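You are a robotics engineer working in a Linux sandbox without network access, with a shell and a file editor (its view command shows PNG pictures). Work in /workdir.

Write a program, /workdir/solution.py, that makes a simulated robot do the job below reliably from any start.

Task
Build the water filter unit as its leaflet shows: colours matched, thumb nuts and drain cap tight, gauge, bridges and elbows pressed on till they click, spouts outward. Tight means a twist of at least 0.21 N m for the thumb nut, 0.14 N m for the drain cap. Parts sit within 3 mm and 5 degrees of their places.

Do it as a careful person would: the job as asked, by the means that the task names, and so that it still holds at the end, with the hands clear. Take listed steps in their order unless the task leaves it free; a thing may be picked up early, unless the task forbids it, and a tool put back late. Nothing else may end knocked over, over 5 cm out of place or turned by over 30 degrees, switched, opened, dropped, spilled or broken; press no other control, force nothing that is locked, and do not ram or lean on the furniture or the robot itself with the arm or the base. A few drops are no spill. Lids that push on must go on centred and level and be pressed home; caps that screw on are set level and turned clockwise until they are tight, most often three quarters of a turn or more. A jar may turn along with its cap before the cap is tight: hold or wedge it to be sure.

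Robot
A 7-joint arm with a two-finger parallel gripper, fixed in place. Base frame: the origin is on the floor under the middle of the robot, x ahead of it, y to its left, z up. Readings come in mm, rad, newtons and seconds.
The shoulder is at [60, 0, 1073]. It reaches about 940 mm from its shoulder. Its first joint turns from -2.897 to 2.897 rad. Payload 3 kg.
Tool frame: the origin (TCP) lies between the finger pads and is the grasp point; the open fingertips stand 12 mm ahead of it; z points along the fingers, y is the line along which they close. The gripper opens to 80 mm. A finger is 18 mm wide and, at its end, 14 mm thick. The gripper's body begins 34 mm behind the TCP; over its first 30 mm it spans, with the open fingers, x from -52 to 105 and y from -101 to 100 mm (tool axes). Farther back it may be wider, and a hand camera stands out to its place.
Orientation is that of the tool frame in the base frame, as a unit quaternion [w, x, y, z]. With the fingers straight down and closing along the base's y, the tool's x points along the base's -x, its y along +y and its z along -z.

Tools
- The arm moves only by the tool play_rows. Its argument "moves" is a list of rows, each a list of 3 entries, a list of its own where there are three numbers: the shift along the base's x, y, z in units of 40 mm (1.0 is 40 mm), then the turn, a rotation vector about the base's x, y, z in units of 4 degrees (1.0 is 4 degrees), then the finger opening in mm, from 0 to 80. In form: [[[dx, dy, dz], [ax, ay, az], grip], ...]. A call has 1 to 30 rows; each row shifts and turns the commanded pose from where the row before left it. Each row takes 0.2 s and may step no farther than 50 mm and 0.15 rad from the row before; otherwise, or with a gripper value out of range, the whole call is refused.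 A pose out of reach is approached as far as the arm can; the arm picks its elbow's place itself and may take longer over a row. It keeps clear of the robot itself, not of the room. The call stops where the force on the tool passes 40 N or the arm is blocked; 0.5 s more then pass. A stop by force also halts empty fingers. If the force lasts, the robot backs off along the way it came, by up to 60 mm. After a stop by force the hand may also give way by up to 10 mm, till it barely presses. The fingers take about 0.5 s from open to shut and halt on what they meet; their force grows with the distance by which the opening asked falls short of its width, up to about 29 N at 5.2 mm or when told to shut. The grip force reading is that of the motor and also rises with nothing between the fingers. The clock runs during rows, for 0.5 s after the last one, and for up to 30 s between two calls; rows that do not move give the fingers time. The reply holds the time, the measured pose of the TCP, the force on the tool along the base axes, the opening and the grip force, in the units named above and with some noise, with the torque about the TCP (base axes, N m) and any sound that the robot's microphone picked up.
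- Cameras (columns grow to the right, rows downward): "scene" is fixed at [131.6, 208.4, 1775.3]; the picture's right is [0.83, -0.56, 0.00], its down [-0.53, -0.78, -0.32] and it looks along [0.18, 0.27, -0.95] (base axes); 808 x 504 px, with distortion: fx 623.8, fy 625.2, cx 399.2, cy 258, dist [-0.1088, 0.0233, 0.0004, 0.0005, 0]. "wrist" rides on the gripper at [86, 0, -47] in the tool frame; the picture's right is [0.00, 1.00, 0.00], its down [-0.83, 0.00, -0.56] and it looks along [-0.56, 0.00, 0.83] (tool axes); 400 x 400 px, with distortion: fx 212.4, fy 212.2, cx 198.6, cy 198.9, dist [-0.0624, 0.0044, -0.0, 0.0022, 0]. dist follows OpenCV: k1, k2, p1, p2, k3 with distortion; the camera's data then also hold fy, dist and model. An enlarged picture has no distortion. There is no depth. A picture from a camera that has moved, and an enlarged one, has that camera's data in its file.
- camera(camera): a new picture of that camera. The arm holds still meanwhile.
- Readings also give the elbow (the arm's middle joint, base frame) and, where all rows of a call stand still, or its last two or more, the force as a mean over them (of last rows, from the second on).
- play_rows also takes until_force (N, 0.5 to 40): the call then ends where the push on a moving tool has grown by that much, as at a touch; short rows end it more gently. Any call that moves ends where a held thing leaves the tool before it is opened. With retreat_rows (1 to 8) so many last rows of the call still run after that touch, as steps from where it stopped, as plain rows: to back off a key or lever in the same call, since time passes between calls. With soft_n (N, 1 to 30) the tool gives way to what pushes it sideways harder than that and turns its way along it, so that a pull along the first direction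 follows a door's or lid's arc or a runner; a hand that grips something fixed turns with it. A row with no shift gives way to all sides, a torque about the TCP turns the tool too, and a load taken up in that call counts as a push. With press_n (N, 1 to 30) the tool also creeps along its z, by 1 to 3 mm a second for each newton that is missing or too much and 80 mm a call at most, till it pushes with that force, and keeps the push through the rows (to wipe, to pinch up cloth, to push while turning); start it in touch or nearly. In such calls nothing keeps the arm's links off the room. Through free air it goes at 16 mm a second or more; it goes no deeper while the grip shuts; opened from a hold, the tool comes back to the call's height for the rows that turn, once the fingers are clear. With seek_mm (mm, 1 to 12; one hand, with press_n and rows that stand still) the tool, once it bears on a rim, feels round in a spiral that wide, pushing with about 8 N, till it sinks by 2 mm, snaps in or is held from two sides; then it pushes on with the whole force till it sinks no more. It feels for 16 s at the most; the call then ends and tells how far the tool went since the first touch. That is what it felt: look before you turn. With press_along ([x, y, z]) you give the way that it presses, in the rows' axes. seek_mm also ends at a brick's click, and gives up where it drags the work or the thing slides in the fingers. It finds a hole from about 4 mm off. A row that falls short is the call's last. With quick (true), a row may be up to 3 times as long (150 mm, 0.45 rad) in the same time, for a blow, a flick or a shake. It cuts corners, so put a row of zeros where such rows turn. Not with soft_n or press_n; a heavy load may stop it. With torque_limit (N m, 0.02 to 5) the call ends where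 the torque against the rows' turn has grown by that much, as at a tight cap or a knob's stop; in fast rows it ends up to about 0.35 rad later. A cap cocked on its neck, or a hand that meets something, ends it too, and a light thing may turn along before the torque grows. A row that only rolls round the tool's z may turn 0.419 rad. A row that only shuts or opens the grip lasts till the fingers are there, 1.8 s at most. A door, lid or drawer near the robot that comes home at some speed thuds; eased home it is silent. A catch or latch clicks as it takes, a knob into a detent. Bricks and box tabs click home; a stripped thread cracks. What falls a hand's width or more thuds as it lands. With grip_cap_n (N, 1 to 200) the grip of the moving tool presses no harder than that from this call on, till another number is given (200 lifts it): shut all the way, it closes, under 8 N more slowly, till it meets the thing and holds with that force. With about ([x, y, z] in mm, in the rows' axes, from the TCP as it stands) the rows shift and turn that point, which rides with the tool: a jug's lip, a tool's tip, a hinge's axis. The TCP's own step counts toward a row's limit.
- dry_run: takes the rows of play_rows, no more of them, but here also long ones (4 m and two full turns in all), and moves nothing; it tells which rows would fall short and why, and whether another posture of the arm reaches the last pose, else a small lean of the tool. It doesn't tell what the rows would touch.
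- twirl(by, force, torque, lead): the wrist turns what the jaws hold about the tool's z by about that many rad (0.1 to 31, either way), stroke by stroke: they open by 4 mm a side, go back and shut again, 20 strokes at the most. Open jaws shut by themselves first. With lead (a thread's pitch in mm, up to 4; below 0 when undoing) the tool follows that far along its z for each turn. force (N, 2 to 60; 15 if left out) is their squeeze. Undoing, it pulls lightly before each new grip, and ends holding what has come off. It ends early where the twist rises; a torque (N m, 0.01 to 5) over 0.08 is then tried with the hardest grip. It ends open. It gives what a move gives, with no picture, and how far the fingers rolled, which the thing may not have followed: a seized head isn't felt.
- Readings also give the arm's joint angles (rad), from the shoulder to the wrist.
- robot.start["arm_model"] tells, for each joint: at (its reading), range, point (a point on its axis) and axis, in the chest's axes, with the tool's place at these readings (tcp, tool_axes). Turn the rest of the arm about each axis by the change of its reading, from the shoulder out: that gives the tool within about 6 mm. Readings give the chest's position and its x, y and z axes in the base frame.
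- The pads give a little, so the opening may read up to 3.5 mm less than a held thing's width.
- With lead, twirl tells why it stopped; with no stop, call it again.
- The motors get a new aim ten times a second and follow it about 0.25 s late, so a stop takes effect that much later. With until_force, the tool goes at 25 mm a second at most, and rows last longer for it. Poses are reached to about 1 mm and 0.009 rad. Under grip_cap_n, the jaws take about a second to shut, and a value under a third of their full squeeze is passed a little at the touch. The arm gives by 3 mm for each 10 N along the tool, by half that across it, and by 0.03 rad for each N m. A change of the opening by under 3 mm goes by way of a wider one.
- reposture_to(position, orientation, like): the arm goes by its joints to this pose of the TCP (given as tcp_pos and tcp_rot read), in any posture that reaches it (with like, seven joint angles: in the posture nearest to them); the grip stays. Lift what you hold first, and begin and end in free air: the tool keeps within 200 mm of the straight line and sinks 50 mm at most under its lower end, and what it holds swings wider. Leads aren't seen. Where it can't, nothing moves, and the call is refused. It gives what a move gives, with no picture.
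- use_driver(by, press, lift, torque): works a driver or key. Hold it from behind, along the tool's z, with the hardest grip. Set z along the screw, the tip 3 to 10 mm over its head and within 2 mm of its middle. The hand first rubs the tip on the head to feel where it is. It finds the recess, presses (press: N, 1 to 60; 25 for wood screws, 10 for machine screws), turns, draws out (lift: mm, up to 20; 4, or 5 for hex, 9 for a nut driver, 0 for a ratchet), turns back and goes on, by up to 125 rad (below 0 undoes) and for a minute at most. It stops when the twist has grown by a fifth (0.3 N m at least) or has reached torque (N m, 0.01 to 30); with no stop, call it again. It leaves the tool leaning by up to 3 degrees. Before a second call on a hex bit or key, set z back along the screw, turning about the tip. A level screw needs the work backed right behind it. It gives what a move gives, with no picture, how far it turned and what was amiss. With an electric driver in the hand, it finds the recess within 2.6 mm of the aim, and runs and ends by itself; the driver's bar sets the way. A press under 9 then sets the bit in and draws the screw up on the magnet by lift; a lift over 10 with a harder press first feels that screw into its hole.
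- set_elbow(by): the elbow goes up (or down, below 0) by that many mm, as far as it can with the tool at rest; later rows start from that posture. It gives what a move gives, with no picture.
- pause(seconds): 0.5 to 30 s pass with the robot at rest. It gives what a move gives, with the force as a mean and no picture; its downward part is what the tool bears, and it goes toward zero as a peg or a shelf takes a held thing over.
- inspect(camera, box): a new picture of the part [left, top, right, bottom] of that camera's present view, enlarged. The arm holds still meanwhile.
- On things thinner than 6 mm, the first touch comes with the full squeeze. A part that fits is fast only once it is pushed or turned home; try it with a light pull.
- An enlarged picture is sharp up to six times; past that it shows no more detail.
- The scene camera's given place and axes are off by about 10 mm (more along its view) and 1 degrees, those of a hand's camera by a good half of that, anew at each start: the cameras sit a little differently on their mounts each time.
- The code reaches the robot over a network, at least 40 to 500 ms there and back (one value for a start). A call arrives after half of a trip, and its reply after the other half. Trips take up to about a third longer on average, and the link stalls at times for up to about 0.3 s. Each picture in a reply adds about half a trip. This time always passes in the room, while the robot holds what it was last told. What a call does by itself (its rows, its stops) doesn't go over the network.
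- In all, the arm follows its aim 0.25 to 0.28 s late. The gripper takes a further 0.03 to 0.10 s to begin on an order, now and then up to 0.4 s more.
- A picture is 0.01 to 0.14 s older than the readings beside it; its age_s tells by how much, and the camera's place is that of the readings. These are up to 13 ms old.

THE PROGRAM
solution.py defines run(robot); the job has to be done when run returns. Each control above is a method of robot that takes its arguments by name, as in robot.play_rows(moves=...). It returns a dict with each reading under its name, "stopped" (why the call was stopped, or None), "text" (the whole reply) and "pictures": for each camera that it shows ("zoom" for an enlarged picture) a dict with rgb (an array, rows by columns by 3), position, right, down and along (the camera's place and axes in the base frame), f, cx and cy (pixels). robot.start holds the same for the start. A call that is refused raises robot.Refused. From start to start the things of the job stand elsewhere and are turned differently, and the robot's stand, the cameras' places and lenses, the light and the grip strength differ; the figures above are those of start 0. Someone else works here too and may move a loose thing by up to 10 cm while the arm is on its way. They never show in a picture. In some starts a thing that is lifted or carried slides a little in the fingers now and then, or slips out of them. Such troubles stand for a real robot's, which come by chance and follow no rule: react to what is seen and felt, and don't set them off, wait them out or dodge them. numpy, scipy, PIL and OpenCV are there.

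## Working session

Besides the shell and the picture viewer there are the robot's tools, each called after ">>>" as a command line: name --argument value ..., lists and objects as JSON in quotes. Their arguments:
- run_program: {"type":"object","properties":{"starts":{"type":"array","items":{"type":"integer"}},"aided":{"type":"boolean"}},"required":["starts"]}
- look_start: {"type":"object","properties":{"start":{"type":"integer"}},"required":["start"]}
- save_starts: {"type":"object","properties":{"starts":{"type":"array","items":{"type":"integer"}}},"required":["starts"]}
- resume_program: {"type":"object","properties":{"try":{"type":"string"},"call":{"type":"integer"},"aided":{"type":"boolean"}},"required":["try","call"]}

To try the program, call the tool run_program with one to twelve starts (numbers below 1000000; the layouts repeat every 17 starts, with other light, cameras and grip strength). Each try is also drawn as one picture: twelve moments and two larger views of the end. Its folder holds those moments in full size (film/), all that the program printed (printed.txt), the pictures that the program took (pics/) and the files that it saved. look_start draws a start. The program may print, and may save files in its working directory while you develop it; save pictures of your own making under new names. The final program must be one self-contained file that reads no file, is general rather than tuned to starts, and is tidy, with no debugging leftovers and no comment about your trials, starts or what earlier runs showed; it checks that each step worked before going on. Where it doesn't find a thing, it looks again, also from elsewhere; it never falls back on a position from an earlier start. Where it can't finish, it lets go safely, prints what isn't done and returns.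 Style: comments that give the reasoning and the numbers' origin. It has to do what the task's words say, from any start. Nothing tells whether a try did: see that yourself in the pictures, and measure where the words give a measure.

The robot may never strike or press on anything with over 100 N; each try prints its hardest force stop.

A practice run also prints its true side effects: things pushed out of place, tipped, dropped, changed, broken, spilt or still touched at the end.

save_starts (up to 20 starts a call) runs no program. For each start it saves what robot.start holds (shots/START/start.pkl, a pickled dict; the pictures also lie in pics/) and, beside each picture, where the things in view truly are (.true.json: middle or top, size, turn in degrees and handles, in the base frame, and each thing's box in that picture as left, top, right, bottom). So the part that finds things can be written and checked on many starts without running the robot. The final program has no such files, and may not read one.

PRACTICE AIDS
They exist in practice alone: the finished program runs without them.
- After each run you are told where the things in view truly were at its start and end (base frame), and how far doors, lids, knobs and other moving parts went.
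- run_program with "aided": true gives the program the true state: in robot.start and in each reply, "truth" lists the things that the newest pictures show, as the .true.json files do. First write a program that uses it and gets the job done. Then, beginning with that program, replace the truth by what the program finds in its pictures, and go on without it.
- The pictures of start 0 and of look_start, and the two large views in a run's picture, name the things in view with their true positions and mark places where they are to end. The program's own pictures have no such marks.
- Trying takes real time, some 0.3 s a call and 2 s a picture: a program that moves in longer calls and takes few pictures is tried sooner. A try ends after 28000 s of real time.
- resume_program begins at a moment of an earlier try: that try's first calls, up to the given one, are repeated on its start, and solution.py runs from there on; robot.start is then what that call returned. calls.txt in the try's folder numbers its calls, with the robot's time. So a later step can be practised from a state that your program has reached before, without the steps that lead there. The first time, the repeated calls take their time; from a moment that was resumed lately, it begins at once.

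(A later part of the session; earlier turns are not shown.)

>>> run_program --starts '[3]' --aided true

```text
start 3: the program ran to its end; ended at 216 s after 120 calls; force stops 0; side effects: none; picture: runs/019_start3/film.png
truly, at the start (base frame, mm): filter base middle [534.0, 435.0, 841.0], turned -45.0 degrees; sediment cartridge middle [659.0, 522.0, 814.0], turned 2.0 degrees; carbon cartridge middle [221.0, 541.0, 814.0], turned -139.0 degrees; membrane cartridge middle [709.0, 450.0, 814.0], turned -90.0 degrees; mineral cartridge middle [454.0, 684.0, 814.0], turned -164.0 degrees; seal ring middle [371.0, 676.0, 744.0], turned 131.0 degrees; seal ring middle [379.0, 612.0, 744.0], turned -179.0 degrees; seal ring middle [340.0, 481.0, 744.0], turned -99.0 degrees; seal ring middle [325.0, 585.0, 744.0], turned -96.0 degrees; filter head middle [509.0, 301.0, 757.0], turned -43.0 degrees; pressure gauge middle [773.0, 373.0, 754.0], turned 47.0 degrees; drain cap middle [716.0, 284.0, 749.0], turned -137.0 degrees; thumb nut middle [794.0, 315.0, 748.0], turned 33.0 degrees; thumb nut middle [536.0, 151.0, 748.0], turned 77.0 degrees; bridge pipe middle [297.0, 386.0, 755.0], turned -176.0 degrees; bridge pipe middle [439.0, 259.0, 755.0], turned -113.0 degrees
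truly, at the end (base frame, mm): filter base middle [534.0, 435.0, 841.0], turned -45.0 degrees; sediment cartridge middle [659.0, 522.0, 814.0], turned 2.0 degrees; carbon cartridge middle [221.0, 541.0, 814.0], turned -139.0 degrees; membrane cartridge middle [709.0, 450.0, 814.0], turned -90.0 degrees; mineral cartridge middle [454.0, 684.0, 814.0], turned -164.0 degrees; seal ring middle [371.0, 676.0, 744.0], turned 131.0 degrees; seal ring middle [379.0, 612.0, 744.0], turned -179.0 degrees; seal ring middle [340.0, 481.0, 744.0], turned -99.0 degrees; seal ring middle [325.0, 585.0, 744.0], turned -96.0 degrees; filter head middle [509.0, 301.0, 757.0], turned -43.0 degrees; pressure gauge middle [773.0, 373.0, 754.0], turned 47.0 degrees; drain cap middle [716.0, 284.0, 749.0], turned -137.0 degrees; thumb nut middle [794.0, 315.0, 748.0], turned 33.0 degrees; thumb nut middle [536.0, 151.0, 748.0], turned 77.0 degrees; bridge pipe middle [297.0, 386.0, 755.0], turned -176.0 degrees; bridge pipe middle [439.0, 259.0, 755.0], turned -113.0 degrees

#119 thumb nut(268,99)>(-60,-195) c0.7 L20 s0.0
         ~~~~~~~~^^^^^
  File "solution.py", line 1823, in advance
    self.carry_out(move)
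    ~~~~~~~~~~~~~~^^^^^^
  File "solution.py", line 1908, in _carry2
    _carry(job, m)
    ~~~~~~^^^^^^^^
  File "solution.py", line 1826, in carry_out
    self.hand.take(move)
    ~~~~~~~~~~~~~~^^^^^^
  File "solution.py", line 1639, in take
    self.come_over(pick, 50)
    ~~~~~~~~~~~~~~^^^^^^^^^^
  File "solution.py", line 1627, in come_over
    self.pilot.travel(reach.tool.raised(height), reach.q, NO_LOAD if self.held is None else self.load)
    ~~~~~~~~~~~~~~~~~^^^^^^^^^^^^^^^^^^^^^^^^^^^^^^^^^^^^^^^^^^^^^^^^^^^^^^^^^^^^^^^^^^^^^^^^^^^^^^^^^
  File "solution.py", line 1182, in travel
    way, posture = self.route(goal, q, load)
                   ~~~~~~~~~~^^^^^^^^^^^^^^^
  File "solution.py", line 1178, in route
    raise Setback("no clear way there")
<run_path>.Setback: no clear way there


cpu 106 s, calls 121, pictures 38
```

```bash
cd /workdir; cat /tmp/a.txt /tmp/b.txt | cut -c1-200 | tail -120; ls; ls src dev; wc -l src/*
```

```text
0; 61s; brid(20,142)>(180,-104) 0.0+0.0; brid(-74,144)>(-254,60) 0.5+0.0 L20 s0.4; nut(92,122)>(-164,-194) 0.0+0.2 L20; ring(-222,117)>(90,165) 0.5+0.1 s-0.8
2; 135s; nut(197,-2)>(-74,-195) 1.2+0.0 SW; cart(252,82)>(-75,135) 0.0+0.0; nut(214,144)>(255,0) 0.4+0.1 L20; cart(66,121)>(-150,-105) 0.0+0.0; cart(-75,135)>(-270,-89) 0.0+0.0; base(0,0)>(-45,0) 0.0+
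4; 118s; brid(-86,130)>(-270,-15) 0.2+0.2 L20; cart(229,89)>(-255,-120) 0.0+0.0; nut(293,136)>(29,-210) 0.7+0.1 L30; cart(77,138)>(-330,-75) 0.0+0.0; elbo(163,142)>(-270,30) 1.1+0.1 L20 s-0.4
5; 85s; brid(-16,140)>(-105,-179) 0.9+0.0 L10; nut(61,131)>(194,-194) 0.4+0.0 L10; cart(266,41)>(-285,90) 0.0+0.1 L20; cart(261,103)>(-45,120) 0.2+0.0 L30; cart(-228,37)>(119,-179) 0.0+0.0; ring(-257,
7; 127s; nut(99,113)>(-285,0) 0.7+0.0 s-0.8; elbo(202,12)>(-195,-90) 0.7+0.0 L10 s0.4; cart(278,117)>(-255,75) 0.0+0.0; nut(178,126)>(-315,-105) 0.7+0.1 L20 s0.8; elbo(201,76)>(255,90) 0.3+0.0 L20; ca
1; 43s; nut(178,158)>(135,-120) 0.1+0.1 L20; nut(228,234)>(-285,-90) 0.2+0.1 L20; head(-73,-112) 1.3+0.0
3; 44s; nut(268,99)>(-60,-195) 0.3+0.2 L20
6; 31s; cart(198,118)>(-300,-105) 0.0+0.0; elbo(187,47)>(-135,-210) 0.7+0.2 L50
8; 123s; cart(186,165)>(269,-90) 0.1+0.0 L20; cart(240,59)>(-284,-14) 0.0+0.0; nut(148,96)>(45,-194) 1.1+0.0 L10 s-1.2; cart(269,-90)>(45,120) 0.0+0.0; elbo(212,-8)>(269,-90) 0.3+0.0; nut(268,-11)>(-2
9; 162s; cart(242,-17)>(60,-209) 0.0+0.0; cart(36,136)>(-254,-134) 0.1+0.0; nut(102,95)>(239,-29) 0.6+0.0 s-0.4; cart(-225,55)>(-179,-164) 0.0+0.0; cart(-313,9)>(-59,-179) 0.0+0.0; brid(-239,-29)>(-31
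10; 136s; cart(-200,45)>(-120,-195) 0.1+0.0 L10; brid(-310,54)>(-300,0) 0.0+0.0; cart(45,127)>(-269,60) 0.0+0.0; elbo(102,98)>(0,-180) 0.6+0.0 L10; cart(219,252)>(-15,135) 0.9+0.0 L30; cap(194,180)>(-
16; 27s; base(0,0)>(0,-24) 0.0+0.0; ring(-56,102)>(-30,-189) 0.8+0.0 L10 s-0.8; base(0,-24)>(0,0) 0.0+0.0; ring(-263,186) 0.9+0.0 L20 SW
12; 72s; cap(96,132)>(0,-210) 1.0+0.0 L10; nut(-60,126)>(-285,-14) 0.8+0.0 L20 s0.8; elbo(28,120)>(134,-180) 0.1+0.0; cart(-200,108)>(-240,-90) 0.0+0.0; brid(-298,102)>(-285,75) 0.0+0.0; ring(-108,101
11; 67s; cap(-96,162)>(45,-195) 0.4+0.0 L30; cart(131,108)>(-284,74) 0.0+0.0; brid(49,121)>(210,-90) 0.3+0.0
13; 28s; cap(228,92)>(-180,-210) 0.6+0.0 L30; ring(-32,104)>(-30,-210) 0.2+0.0 L10 s0.4
14; 35s; cap(6,117)>(30,-180) 0.5+0.0 L10; nut(137,108)>(-225,-45) 0.7+0.0 L20; elbo(229,-16)>(-165,-180) 0.3+0.1 L20
__pycache__
dev
old
pics
runs
shots
solution.py
src
start0
dev:
armview.py
bias.py
build.sh
c2.py
cal0.py
cal1.py
cs.py
dg.py
ed.py
ev.py
exp2.py
exp_common.py
fa.py
fb.py
fd.py
ff.py
fing.py
fix0.pkl
fix1.pkl
geo1.py
geo2.py
hd.py
hp.py
ih.py
ik.py
lay.png
lay.py
lay0.pkl
lay1.pkl
lay10.pkl
lay11.pkl
lay12.pkl
lay13.pkl
lay14.pkl
lay15.pkl
lay16.pkl
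lay2.pkl
lay3.pkl
lay4.pkl
lay5.pkl
lay6.pkl
lay7.pkl
lay8.pkl
lay9.pkl
lib.py
lt.py
m0.png
m1.png
m2.png
map.py
mk.sh
mont.py
pl.py
pm.py
pts0.npy
pts1.npy
pts10.npy
pts11.npy
pts12.npy
pts13.npy
pts14.npy
pts15.npy
pts16.npy
pts2.npy
pts3.npy
pts4.npy
pts5.npy
pts6.npy
pts7.npy
pts8.npy
pts9.npy
pv.py
rect.py
sh.py
sh2.py
st.py
sv.py
t.png
t1.png
tile.py
tri.py
tri2.py
wrap.py

src:
00_head.py
10_vision.py
20_arm.py
30_parts.py
32_steps.py
40_room.py
50_sight.py
51_find.py
52_relief.py
60_plan.py
62_grips.py
70_scout.py
72_hands.py
80_job.py
   75 src/00_head.py
  289 src/10_vision.py
  212 src/20_arm.py
   92 src/30_parts.py
   26 src/32_steps.py
   58 src/40_room.py
  115 src/50_sight.py
  110 src/51_find.py
   90 src/52_relief.py
  112 src/60_plan.py
  265 src/62_grips.py
  135 src/70_scout.py
  199 src/72_hands.py
   42 src/80_job.py
 1820 total
```

```bash
cd /workdir; cat src/00_head.py src/20_arm.py
```

```text
"""Builds the water filter unit in the leaflet's order."""
import itertools
import re
from dataclasses import dataclass, replace
from functools import cached_property, lru_cache

import cv2
import numpy as np
from scipy import ndimage
from scipy.optimize import least_squares
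from scipy.spatial import ConvexHull
from scipy.spatial.transform import Rotation

# Lengths are in mm, angles in rad and forces in N, unless a name says otherwise.
UP = np.array([0.0, 0.0, 1.0])
DEG = np.pi / 180


# ---------------------------------------------------------------- poses

def unit(v):
    return np.asarray(v, float) / np.linalg.norm(v)


def wrap(angle, period=2 * np.pi):
    return (angle + period / 2) % period - period / 2


def turn(rotvec):
    return Rotation.from_rotvec(rotvec).as_matrix()


def rotvec(matrix):
    return Rotation.from_matrix(matrix).as_rotvec()


class Pose:
    """A rigid placement: pose(points) maps points, pose @ other chains placements."""

    def __init__(self, p=(0, 0, 0), R=None):
        self.p = np.array(p, float)
        self.R = np.eye(3) if R is None else np.array(R, float)

    @staticmethod
    def flat(x, y, z, yaw=0.0):
        return Pose((x, y, z), turn(yaw * UP))

    def __call__(self, points):
        return np.asarray(points, float) @ self.R.T + self.p

    def __matmul__(self, other):
        return Pose(self(other.p), self.R @ other.R)

    def inv(self):
        return Pose(-self.p @ self.R, self.R.T)

    def shifted(self, by):
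        return Pose(self.p + by, self.R)

    def raised(self, by):
        return self.shifted(by * UP)

    def nudged(self, six):
        """Shifted and turned along and about its own axes."""
        return self @ Pose(six[:3], turn(six[3:6]))

    @property
    def yaw(self):
        return np.arctan2(self.R[1, 0], self.R[0, 0])

    @property
    def tilt(self):
        return np.arccos(np.clip(self.R[2, 2], -1, 1))


# ---------------------------------------------------------------- the arm's build

class Chain:
    """The arm's kinematics, from the model that the robot gives."""

    def __init__(self, start):
        model = start["arm_model"]
        chest = Pose(start["chest position"], np.array(start["chest axes"]).T)
        self.zero = np.array(model["at"])
        self.low, self.high = np.array(model["range"]).T
        self.middle = (self.low + self.high) / 2
        self.points = chest(model["point"])
        self.axes = np.array([unit(a) for a in model["axis"]]) @ chest.R.T
        self.tool = chest @ Pose(model["tcp"], turn(rotvec(np.array(model["tool_axes"]).T)))
        # Each joint's twist, as a 4 by 4 matrix.
        self.twists = np.zeros((7, 4, 4))
        self.twists[:, :3, :3] = np.cross(np.eye(3), self.axes[:, None])
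        self.twists[:, :3, 3] = np.cross(self.points, self.axes)
        self.shoulder, self.centre = self.points[0], self.tool.inv()(self.points[5])

    def forward(self, q):
        """For joint angles (n by 7): the joints' points and axes, the tool's place and axes."""
        angles = (q - self.zero).T[..., None, None]
        K = self.twists[:, None]
        links = np.eye(4) + np.sin(angles) * K + (1 - np.cos(angles)) * (K @ K)
        links = np.array(list(itertools.accumulate(links, np.matmul)))
        R, t = links[..., :3, :3], links[..., :3, 3]
        points, axes = ((R @ v[:, None, :, None])[..., 0].swapaxes(0, 1) for v in (self.points, self.axes))
        return points + t.swapaxes(0, 1), axes, R[-1] @ self.tool.p + t[-1], R[-1] @ self.tool.R

    def within_reach(self, p, R):
        """The wrist's centre lies on a circle round the tool's z; can the arm stretch to it?"""
        shoulder = np.einsum("ni,nij->nj", self.shoulder - p, R)
        upper, fore = np.linalg.norm(np.diff(self.points[[0, 3, 5]], axis=0), axis=1)
        across = np.hypot(*shoulder.T[:2]) - np.hypot(*self.centre[:2])
        return np.hypot(across, shoulder[:, 2] - self.centre[2]) < upper + fore

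    def seeds(self, p, R, swivel):
        """Postures with the elbow up and, for a swivel of 0, over the arm's own plane."""
        q = np.tile([0, 0.5, swivel, 1.6, 0, 0.8, 0], (len(p), 1))
        bearing = np.arctan2(*(p - self.shoulder).T[1::-1])
        q[:, 0] = bearing - 0.4 * swivel
        q[:, 6] = self.middle[6] + wrap(bearing - np.arctan2(-R[:, 0, 1], R[:, 1, 1]) - self.middle[6])
        return q

    def solve(self, p, R, seeds):
        """Joint angles for each place and axes of the tool, and whether they reach it.

        The third joint stays at its seed, which sets the elbow's swivel.
        """
        q = np.array(np.broadcast_to(seeds, (len(p), 7)), float)
        # The arm is straight at 0.47 rad of the elbow; the wrist keeps a reserve for drift.
        low, high = self.low + [.1, .1, 0, .45, .1, .1, .2], self.high - [.1, .1, 0, .05, .1, .1, .2]
        for _ in range(16):
            points, axes, tcp, tool = self.forward(q)
            spin = R @ tool.transpose(0, 2, 1)
            miss = np.hstack([(p - tcp) / 200, (spin - spin.transpose(0, 2, 1))[:, [2, 0, 1], [1, 2, 0]] / 2])
            if np.abs(miss).max() < 1e-3:
                break
            slopes = np.concatenate([np.cross(axes, tcp[:, None] - points) / 200, axes], 2)
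            slopes[:, 2] = 0
            normal = slopes.transpose(0, 2, 1) @ slopes + 1e-3 * np.eye(6)
            step = (slopes @ np.linalg.solve(normal, miss[..., None]))[..., 0]
            step *= 0.4 / np.maximum(np.abs(step).max(1, keepdims=True), 0.4)
            q = np.clip(q + step, low, high)
        return q, (np.abs(miss).max(1) < 3e-3) & (np.trace(spin, axis1=1, axis2=2) > 2)

    def forearm(self, q):
        """Balls that cover the wrist and the forearm in each posture."""
        points, axes, tcp, R = self.forward(q)
        wrist = np.stack([axes[:, 4], axes[:, 5], np.cross(axes[:, 4], axes[:, 5])], 2)
        # The wrist's housing runs on from its centre to the tool's axis.
        housing = np.append((points[:, 5] + tcp + R[..., 2] * self.centre[2]) / 2, np.full((len(q), 1), 48), 1)
        return np.concatenate([in_frames(FOREARM_BALLS, points[:, 5], wrist), housing[:, None]], 1)


def grid(*values):
    return np.array(list(itertools.product(*map(np.atleast_1d, values))), float)


def stacked(poses):
    return np.array([pose.p for pose in poses]), np.array([pose.R for pose in poses])


def in_frames(balls, origins, axes):
    centres = balls[:, :3] @ axes.transpose(0, 2, 1) + origins[:, None]
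    return np.concatenate([centres, np.broadcast_to(balls[:, 3:], (*centres.shape[:2], 1))], 2)


# The robot's shape as balls (x, y, z, radius): the gripper's given sizes, the rest as the cameras show it.
FINGERTIP = 12.3
FINGER_BALLS = np.vstack([grid([-5, 5], [4, 10], [8.3, 1, -5], 4)]
                         + [grid([-5, 5], 9 + 0.64 * back, -back, 5) for back in (5, 12, 19, 26, 33)])
HAND_BALLS = np.vstack([
    grid([-21, -7, 7, 21], np.linspace(-92, 92, 15), -44, 10.5),  # the palm
    grid(0, np.linspace(-72, 72, 5), [-68, -98], 32),             # the body
    grid(-41, [-11, 11], [-51, -68, -85], 13),                    # the box at its back
    grid([79, 94], [-10, 10], [-51, -66], 13), [(52, 0, -80, 22)],  # the camera on its stalk
    grid(-48, [-48, 48], -115, 22), grid(0, 0, [-140, -190, -245], 47)])  # the last link
# From the wrist's centre: along the forearm, along the wrist's axis, across both.
FOREARM_BALLS = np.vstack([
    [(25 * np.cos(a), -30, 25 * np.sin(a), 25) for a in np.arange(8) * np.pi / 4],  # the wrist's free end
    [(0, -8, 0, 49), (0, 20, 0, 49), (0, 50, 0, 52), (0, 80, 0, 52), (-50, 78, 0, 50), (-100, 72, 0, 48),
     (-150, 55, 0, 48), (-200, 20, 0, 58), (-250, 0, 0, 60), (-310, 0, 0, 62), (-384, 0, 0, 65)]])


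def finger_balls(opening):
    finger = FINGER_BALLS + [0, opening / 2, 0, 0]
    return np.vstack([finger, finger * [1, -1, 1, 1]])


def finger_solids(opening):
    """What the gripper hides from its own camera, in the tool's frame."""
    solids = [block((-29, 29), (-102, 102), (-126, -36), None)]
    for side in (-1, 1):
        for half, corners in ((8, [(0, 12.3), (13.5, 12.3), (0, -8.5), (14, -8.5)]),
                              (10, [(7, -5), (15, -1), (20, -37), (38, -37)])):
            solids.append(Solid([(x, side * (opening / 2 + y), z)
                                 for x in (-half, half) for y, z in corners], None))
    return solids


def hand_axes(yaw, lean=0.0):
    """The fingers point down and, with lean, toward yaw; the camera is on the far side of that."""
    return turn(yaw * UP) @ turn([0, -lean, 0]) @ np.diag([-1.0, 1, -1])


# ---------------------------------------------------------------- moving

class Setback(Exception):
    """A try went wrong in a way that a fresh look and another try may mend."""


class Arm:
    """Moves the tool and keeps the newest readings."""

    def __init__(self, robot):
        self.robot, self.state = robot, robot.start
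        self.chain = Chain(robot.start)
        self.grip = float(np.clip(robot.start["width"], 0, 80))
        self.clicks, self.at_rest = 0, False

    @property
    def pose(self):
        w, x, y, z = self.state["tcp_rot"]
        return Pose(self.state["tcp_pos"], Rotation.from_quat([x, y, z, w]).as_matrix())

    @property
    def q(self):
        return np.array(self.state["joint angles"], float)

    @property
    def width(self):
        return self.state["width"]

    def call(self, name, **arguments):
        """Runs a control; tells whether it ran to its end."""
        self.state = getattr(self.robot, name)(**arguments)
        heard = "".join(re.findall(r"heard:.*", self.state["text"]))
        self.clicks += bool(re.search("snap|click", heard))
        self.at_rest = name == "pause"
        return not self.state["stopped"]

    def rest(self):
        """The arm still creeps by some tenths of a mm when a move returns."""
        if not self.at_rest:
            self.call("pause", seconds=0.5)

    def play(self, steps, **how):
        """Plays (shift, turn) steps as rows, whose units are 40 mm and 4 degrees."""
        rows = [[(np.asarray(shift) / 40).tolist(), (np.asarray(spin) / (4 * DEG)).tolist(),
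                 self.grip] for shift, spin in steps]
        return all(self.call("play_rows", moves=rows[i:i + 30], **how)
                   for i in range(0, len(rows), 30))

    def follow(self, poses, step=40.0, **how):
        """Goes through these poses on straight lines, in rows of at most step mm and 0.14 rad."""
        steps = []
        for a, b in zip([self.pose] + poses, poses):
            shift, spin = b.p - a.p, rotvec(b.R @ a.R.T)
            n = int(max(np.linalg.norm(shift) / step, np.linalg.norm(spin) / 0.14)) + 1
            steps += [(shift / n, spin / n)] * n
        return self.play(steps, **how)

    def rise(self, by, step=30.0, **how):
        return self.follow([self.pose.raised(by)], step, **how)

    def stand(self, rows, **how):
        return self.play([(np.zeros(3), np.zeros(3))] * rows, **how)

    def fingers(self, opening):
        self.grip = float(np.clip(opening, 0, 80))
        self.stand(1)

    def settle(self, goal, q=None, within=0.45):
        """Rows end up to some mm off; moves by the joints end within half a mm or so."""
        x, y, z, w = Rotation.from_matrix(goal.R).as_quat()
        aim = goal.p.copy()
        for _ in range(5):
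            try:
                if not self.call("reposture_to", position=aim.tolist(), orientation=[w, x, y, z],
                                 like=(self.q if q is None else q).tolist()):
                    return False
            except self.robot.Refused:
                return self.follow([goal], 10)
            if within < 1:
                self.rest()
            miss = self.pose.p - goal.p
            if np.linalg.norm(miss * [1, 1, 0.6]) < within or np.linalg.norm(miss) > 3 + within:
                break
            aim -= 0.4 * miss
        return np.linalg.norm(miss) < 1.5 + within
```

```bash
cd /workdir; cat src/30_parts.py src/32_steps.py src/40_room.py
```

```text
# ---------------------------------------------------------------- the kit
# Sizes are as measured in close pictures. Each part's origin is the middle of its foot.

@dataclass(eq=False)
class Kind:
    name: str
    solids: list
    paints: tuple      # the colours by which it is found
    width: float = 0   # between the pads
    waist: tuple = ()  # from which height to which the pads can bear on it
    grips: tuple = ()  # the TCP's usual height over its foot, and a higher one for tight places
    period: float = 0  # the turn after which it looks the same; 0 for round things
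    count: int = 1
    spans: tuple = ()  # other ways to take it: the hand's yaw, the x of the grip's middle and its width
    twist: float = 0   # the torque (N m) at which it counts as tight, if it is screwed on

    @cached_property
    def paint_middle(self):
        hulls = [ConvexHull(s.points) for s in self.solids if s.colour == self.paints[0]]
        return np.average([h.points.mean(0) for h in hulls], 0, [h.volume for h in hulls])

    @cached_property
    def corners(self):
        points = np.vstack([solid.points for solid in self.solids])
        return points[ConvexHull(points).vertices]


def cartridge(colour):
    return Kind(f"{colour} cartridge", [
        lathe([(24.4, 22.2), (120.2, 22.2)], colour), lathe([(0, 22), (24.4, 22)], "plastic"),
        lathe([(120.2, 22), (126, 22), (130, 18)], "plastic"),
        lathe([(130, 7), (147, 7), (148.7, 5.5)], "plastic")], (colour, "plastic"), 44, (0, 126), (117, 124))


def pipe_leg(x, colour):
    return lathe([(0, 8.5), (28, 8.5), (30, 6.5)], colour, (x, 0, 0))


def elbow(colour):
    return Kind(f"{colour} elbow", [
        pipe_leg(0, colour), lathe([(0, 6), (17, 6)], colour, (0, 0, 22.5), True),
        lathe([(17, 4), (22.7, 4)], "plastic", (0, 0, 22.5), True)], (colour, "plastic"),
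        17, (0, 28), (20, 27), 2 * np.pi, spans=((np.pi / 2, 7.1, 31.2),))


CAP = Kind("drain cap", [lathe([(0, 13.4), (18, 13.4)], "black")], ("black",), 27, (0, 18), (15.5, 21), twist=0.14)
GAUGE = Kind("gauge", [lathe([(28, 16.5), (28.3, 16.5)], "white"), lathe([(14, 19), (28, 19)], "steel"),
                       lathe([(0, 11.5), (14, 11.5)], "stem")], ("white",), 38, (14, 28), (23, 30))
CARTRIDGES = {colour: cartridge(colour) for colour in ("orange", "black", "teal", "green")}
RING = Kind("seal ring", [lathe([(0, 13), (0.5, 13.5), (7.3, 13.5), (7.8, 13)], "red"),
                          lathe([(7.8, 7.5), (7.9, 7.5)], None)], ("red",), 27, (0, 7.5), (13.6,), count=4)
HEAD = Kind("head", [block((-156, 156), (-21, 21), (0, 22), "white")]
            + [block(xs, (-21, 21), (22, 22.3), colour)
               for xs, colour in (((-124, -106), "red"), ((106, 124), "blue"))]
            + [lathe([(22, 4), (33, 4), (34, 3)], "steel", (x, 0, 0))
               for x in (-96, -72, -40, -16, 16, 40, 72, 96)],
            ("red", "blue", "white"), 42, (0, 22), (18, 27), 2 * np.pi, spans=((0, -25, 42), (0, 25, 42)))
NUT = Kind("thumb nut", [lathe([(5.5, 15), (15, 15)], "brass"), lathe([(0, 8), (5.5, 8)], "brass")],
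           ("brass",), 30, (5.5, 15), (15, 20), count=2, twist=0.21)
BRIDGE = Kind("bridge", [pipe_leg(-16, "yellow"), pipe_leg(16, "yellow"),
                         lathe([(-16, 7), (16, 7)], "yellow", (0, 0, 22), True)], ("yellow",),
              14, (15, 28), (21, 27), np.pi, 3, ((np.pi / 2, 0, 49),))
ELBOWS = {colour: elbow(colour) for colour in ("red", "blue")}
KINDS = [HEAD, *CARTRIDGES.values(), GAUGE, CAP, BRIDGE, NUT, RING, *ELBOWS.values()]

# The base's frame: x runs from IN to OUT, z is the height over the bench.
PLATE_TOP, SOCKET_TOP, SHOULDER, SPIGOT_TOP = 26.0, 42.0, 156.0, 174.7
HEAD_SEAT, HEAD_TOP, NIPPLE_TOP, STUD_TOP = 164.6, 186.6, 198.6, 203.0
ROW_Y, SOCKET_XS, POST_XS = 24.0, (-84, -28, 28, 84), (-142, 142)
LABEL_SPOTS = np.array([(-134, -34, 26.4), (134, -34, 26.4)])
LABELS = [block((x - 12, x + 12), (y - 12, y + 12), (z - 0.1, z), colour)
          for (x, y, z), colour in zip(LABEL_SPOTS, ("red", "blue"))]
PLATE = block((-160, 160), (-60, 60), (0, PLATE_TOP), "plate")
FITTINGS = ([lathe([(26, 26.7), (SOCKET_TOP, 26.7)], "socket", (x, ROW_Y, 0)) for x in SOCKET_XS]
            + [lathe([(26, 4), (38, 4)], "stub", (-58, -33, 0)), lathe([(26, 4.7), (36, 4.7)], "stub", (58, -33, 0))]
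            + [lathe(profile, "post", (x, ROW_Y, 0)) for x in POST_XS for profile in
               ([(26, 7), (HEAD_SEAT, 7)], [(HEAD_SEAT, 4), (STUD_TOP, 4)])])
BASE = Kind("base", [*LABELS, PLATE, *FITTINGS], ("red", "blue", "stub", "socket", "post"), period=2 * np.pi)


@dataclass(eq=False)
class Thing:
    kind: Kind
    pose: Pose

    @property
    def solids(self):
        return placed(self.kind.solids, self.pose)

    @property
    def hiders(self):
        return placed(self.kind.solids, self.pose, hide=True)
@dataclass(eq=False)
class Step:
    kind: Kind
    seat: Pose    # where the part's foot ends, in the base's frame
    mouth: float  # the height at which its foot meets the socket, spigot or stud
    host: Kind    # what carries that socket, spigot or stud

    @property
    def clicks(self):
        return self.kind is GAUGE or self.host is HEAD


def leaflet(colours):
    """The leaflet's steps 2 to 8; within each, the order is free."""
    def row(kind, x, seat, mouth, host, yaw=0.0):
        return Step(kind, Pose.flat(x, ROW_Y, seat, yaw), mouth, host)

    sockets = [(x, CARTRIDGES[colour]) for x, colour in zip(SOCKET_XS, colours)]
    return [[Step(CAP, Pose((58, -33, 28)), 36, BASE), Step(GAUGE, Pose((-58, -33, PLATE_TOP)), 38, BASE)],
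            [row(kind, x, PLATE_TOP, SOCKET_TOP, BASE) for x, kind in sockets],
            [row(RING, x, SHOULDER, SPIGOT_TOP, kind) for x, kind in sockets],
            [row(HEAD, 0, HEAD_SEAT, STUD_TOP, BASE)],
            [row(NUT, x, HEAD_TOP, STUD_TOP, BASE) for x in POST_XS],
            [row(BRIDGE, x, HEAD_TOP, NIPPLE_TOP, HEAD) for x in (-56, 0, 56)],
            [row(ELBOWS["red"], -96, HEAD_TOP, NIPPLE_TOP, HEAD, np.pi),
             row(ELBOWS["blue"], 96, HEAD_TOP, NIPPLE_TOP, HEAD)]]
# ---------------------------------------------------------------- room to move
# Whatever stands on the bench counts as solid from the bench up, so a hand that is clear at
# its lowest point was clear all the way down.

# The least gaps, given how well each is placed, and those beyond which more room counts for nothing.
FINGER_GAPS, HAND_GAPS, ARM_GAPS = (1.5, 8.0), (5.0, 22.0), (6.0, 30.0)


def strain(gap, limits):
    """0 where there is all the room wanted, 1 where it is barely enough, inf below that."""
    need, want = limits
    return np.where(gap < need, np.inf, ramp(gap, want, need) ** 2)


@lru_cache(256)
def columns_of(kind, pose):
    """A thing as columns with rounded boxes for their plan: x, y, yaw, half sides, rounding, top."""
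    rows = []
    for solid in placed(kind.solids, pose):
        plan = solid.points[:, :2].astype(np.float32)
        (x, y), (a, b), angle = cv2.minAreaRect(plan)
        is_round = cv2.contourArea(cv2.convexHull(plan)) < 0.85 * a * b
        r = min(a, b) / 2 * is_round
        rows.append((x, y, angle * DEG, a / 2 - r, b / 2 - r, r, solid.points[:, 2].max()))
    return np.array(rows, np.float32)


def gaps(balls, columns, reach=40.0):
    """For each set of balls (sets by balls by 4), the least distance to a column, up to reach."""
    size = balls[..., 3:] + reach
    low, high = (balls[..., :3] - size).min((0, 1)), (balls[..., :3] + size).max((0, 1))
    span = np.hypot(columns[:, 3:4], columns[:, 4:5]) + columns[:, 5:6]
    near = np.all((columns[:, :2] + span > low[:2]) & (columns[:, :2] - span < high[:2]), 1)
    x, y, yaw, a, b, r, top = columns[near & (columns[:, 6] > low[2])].T
    balls = balls.astype(np.float32)
    dx, dy, dz = balls[..., :1] - x, balls[..., 1:2] - y, balls[..., 2:3] - top
    u = np.abs(dx * np.cos(yaw) + dy * np.sin(yaw)) - a
    v = np.abs(dy * np.cos(yaw) - dx * np.sin(yaw)) - b
    side = np.hypot(np.maximum(u, 0), np.maximum(v, 0)) + np.minimum(np.maximum(u, v), 0) - r
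    gap = np.hypot(np.maximum(side, 0), np.maximum(dz, 0)) + np.minimum(np.maximum(side, dz), 0)
    return np.min(gap - balls[..., 3:], axis=(1, 2), initial=reach)


class Relief:
    """The distance to the furniture, from a map of its heights in a frame on the bench."""

    EDGES, LEVELS = np.arange(-660, 661, 12.0), np.arange(0, 420, 4.0)

    def __init__(self, frame, tops):
        self.frame, self.tops = frame, tops
        self.spacing = np.array([12.0, 12.0, 4.0])
        self.field = ndimage.distance_transform_edt(tops[..., None] <= self.LEVELS, self.spacing).astype(np.float32)

    def gaps(self, balls):
        first = np.array([self.EDGES[:2].mean(), self.EDGES[:2].mean(), 0])
        where = (self.frame.inv()(balls[..., :3]) - first) / self.spacing
        distance = ndimage.map_coordinates(self.field, np.moveaxis(where, -1, 0), order=1, mode="nearest")
        return np.min(distance - balls[..., 3], axis=1)
```

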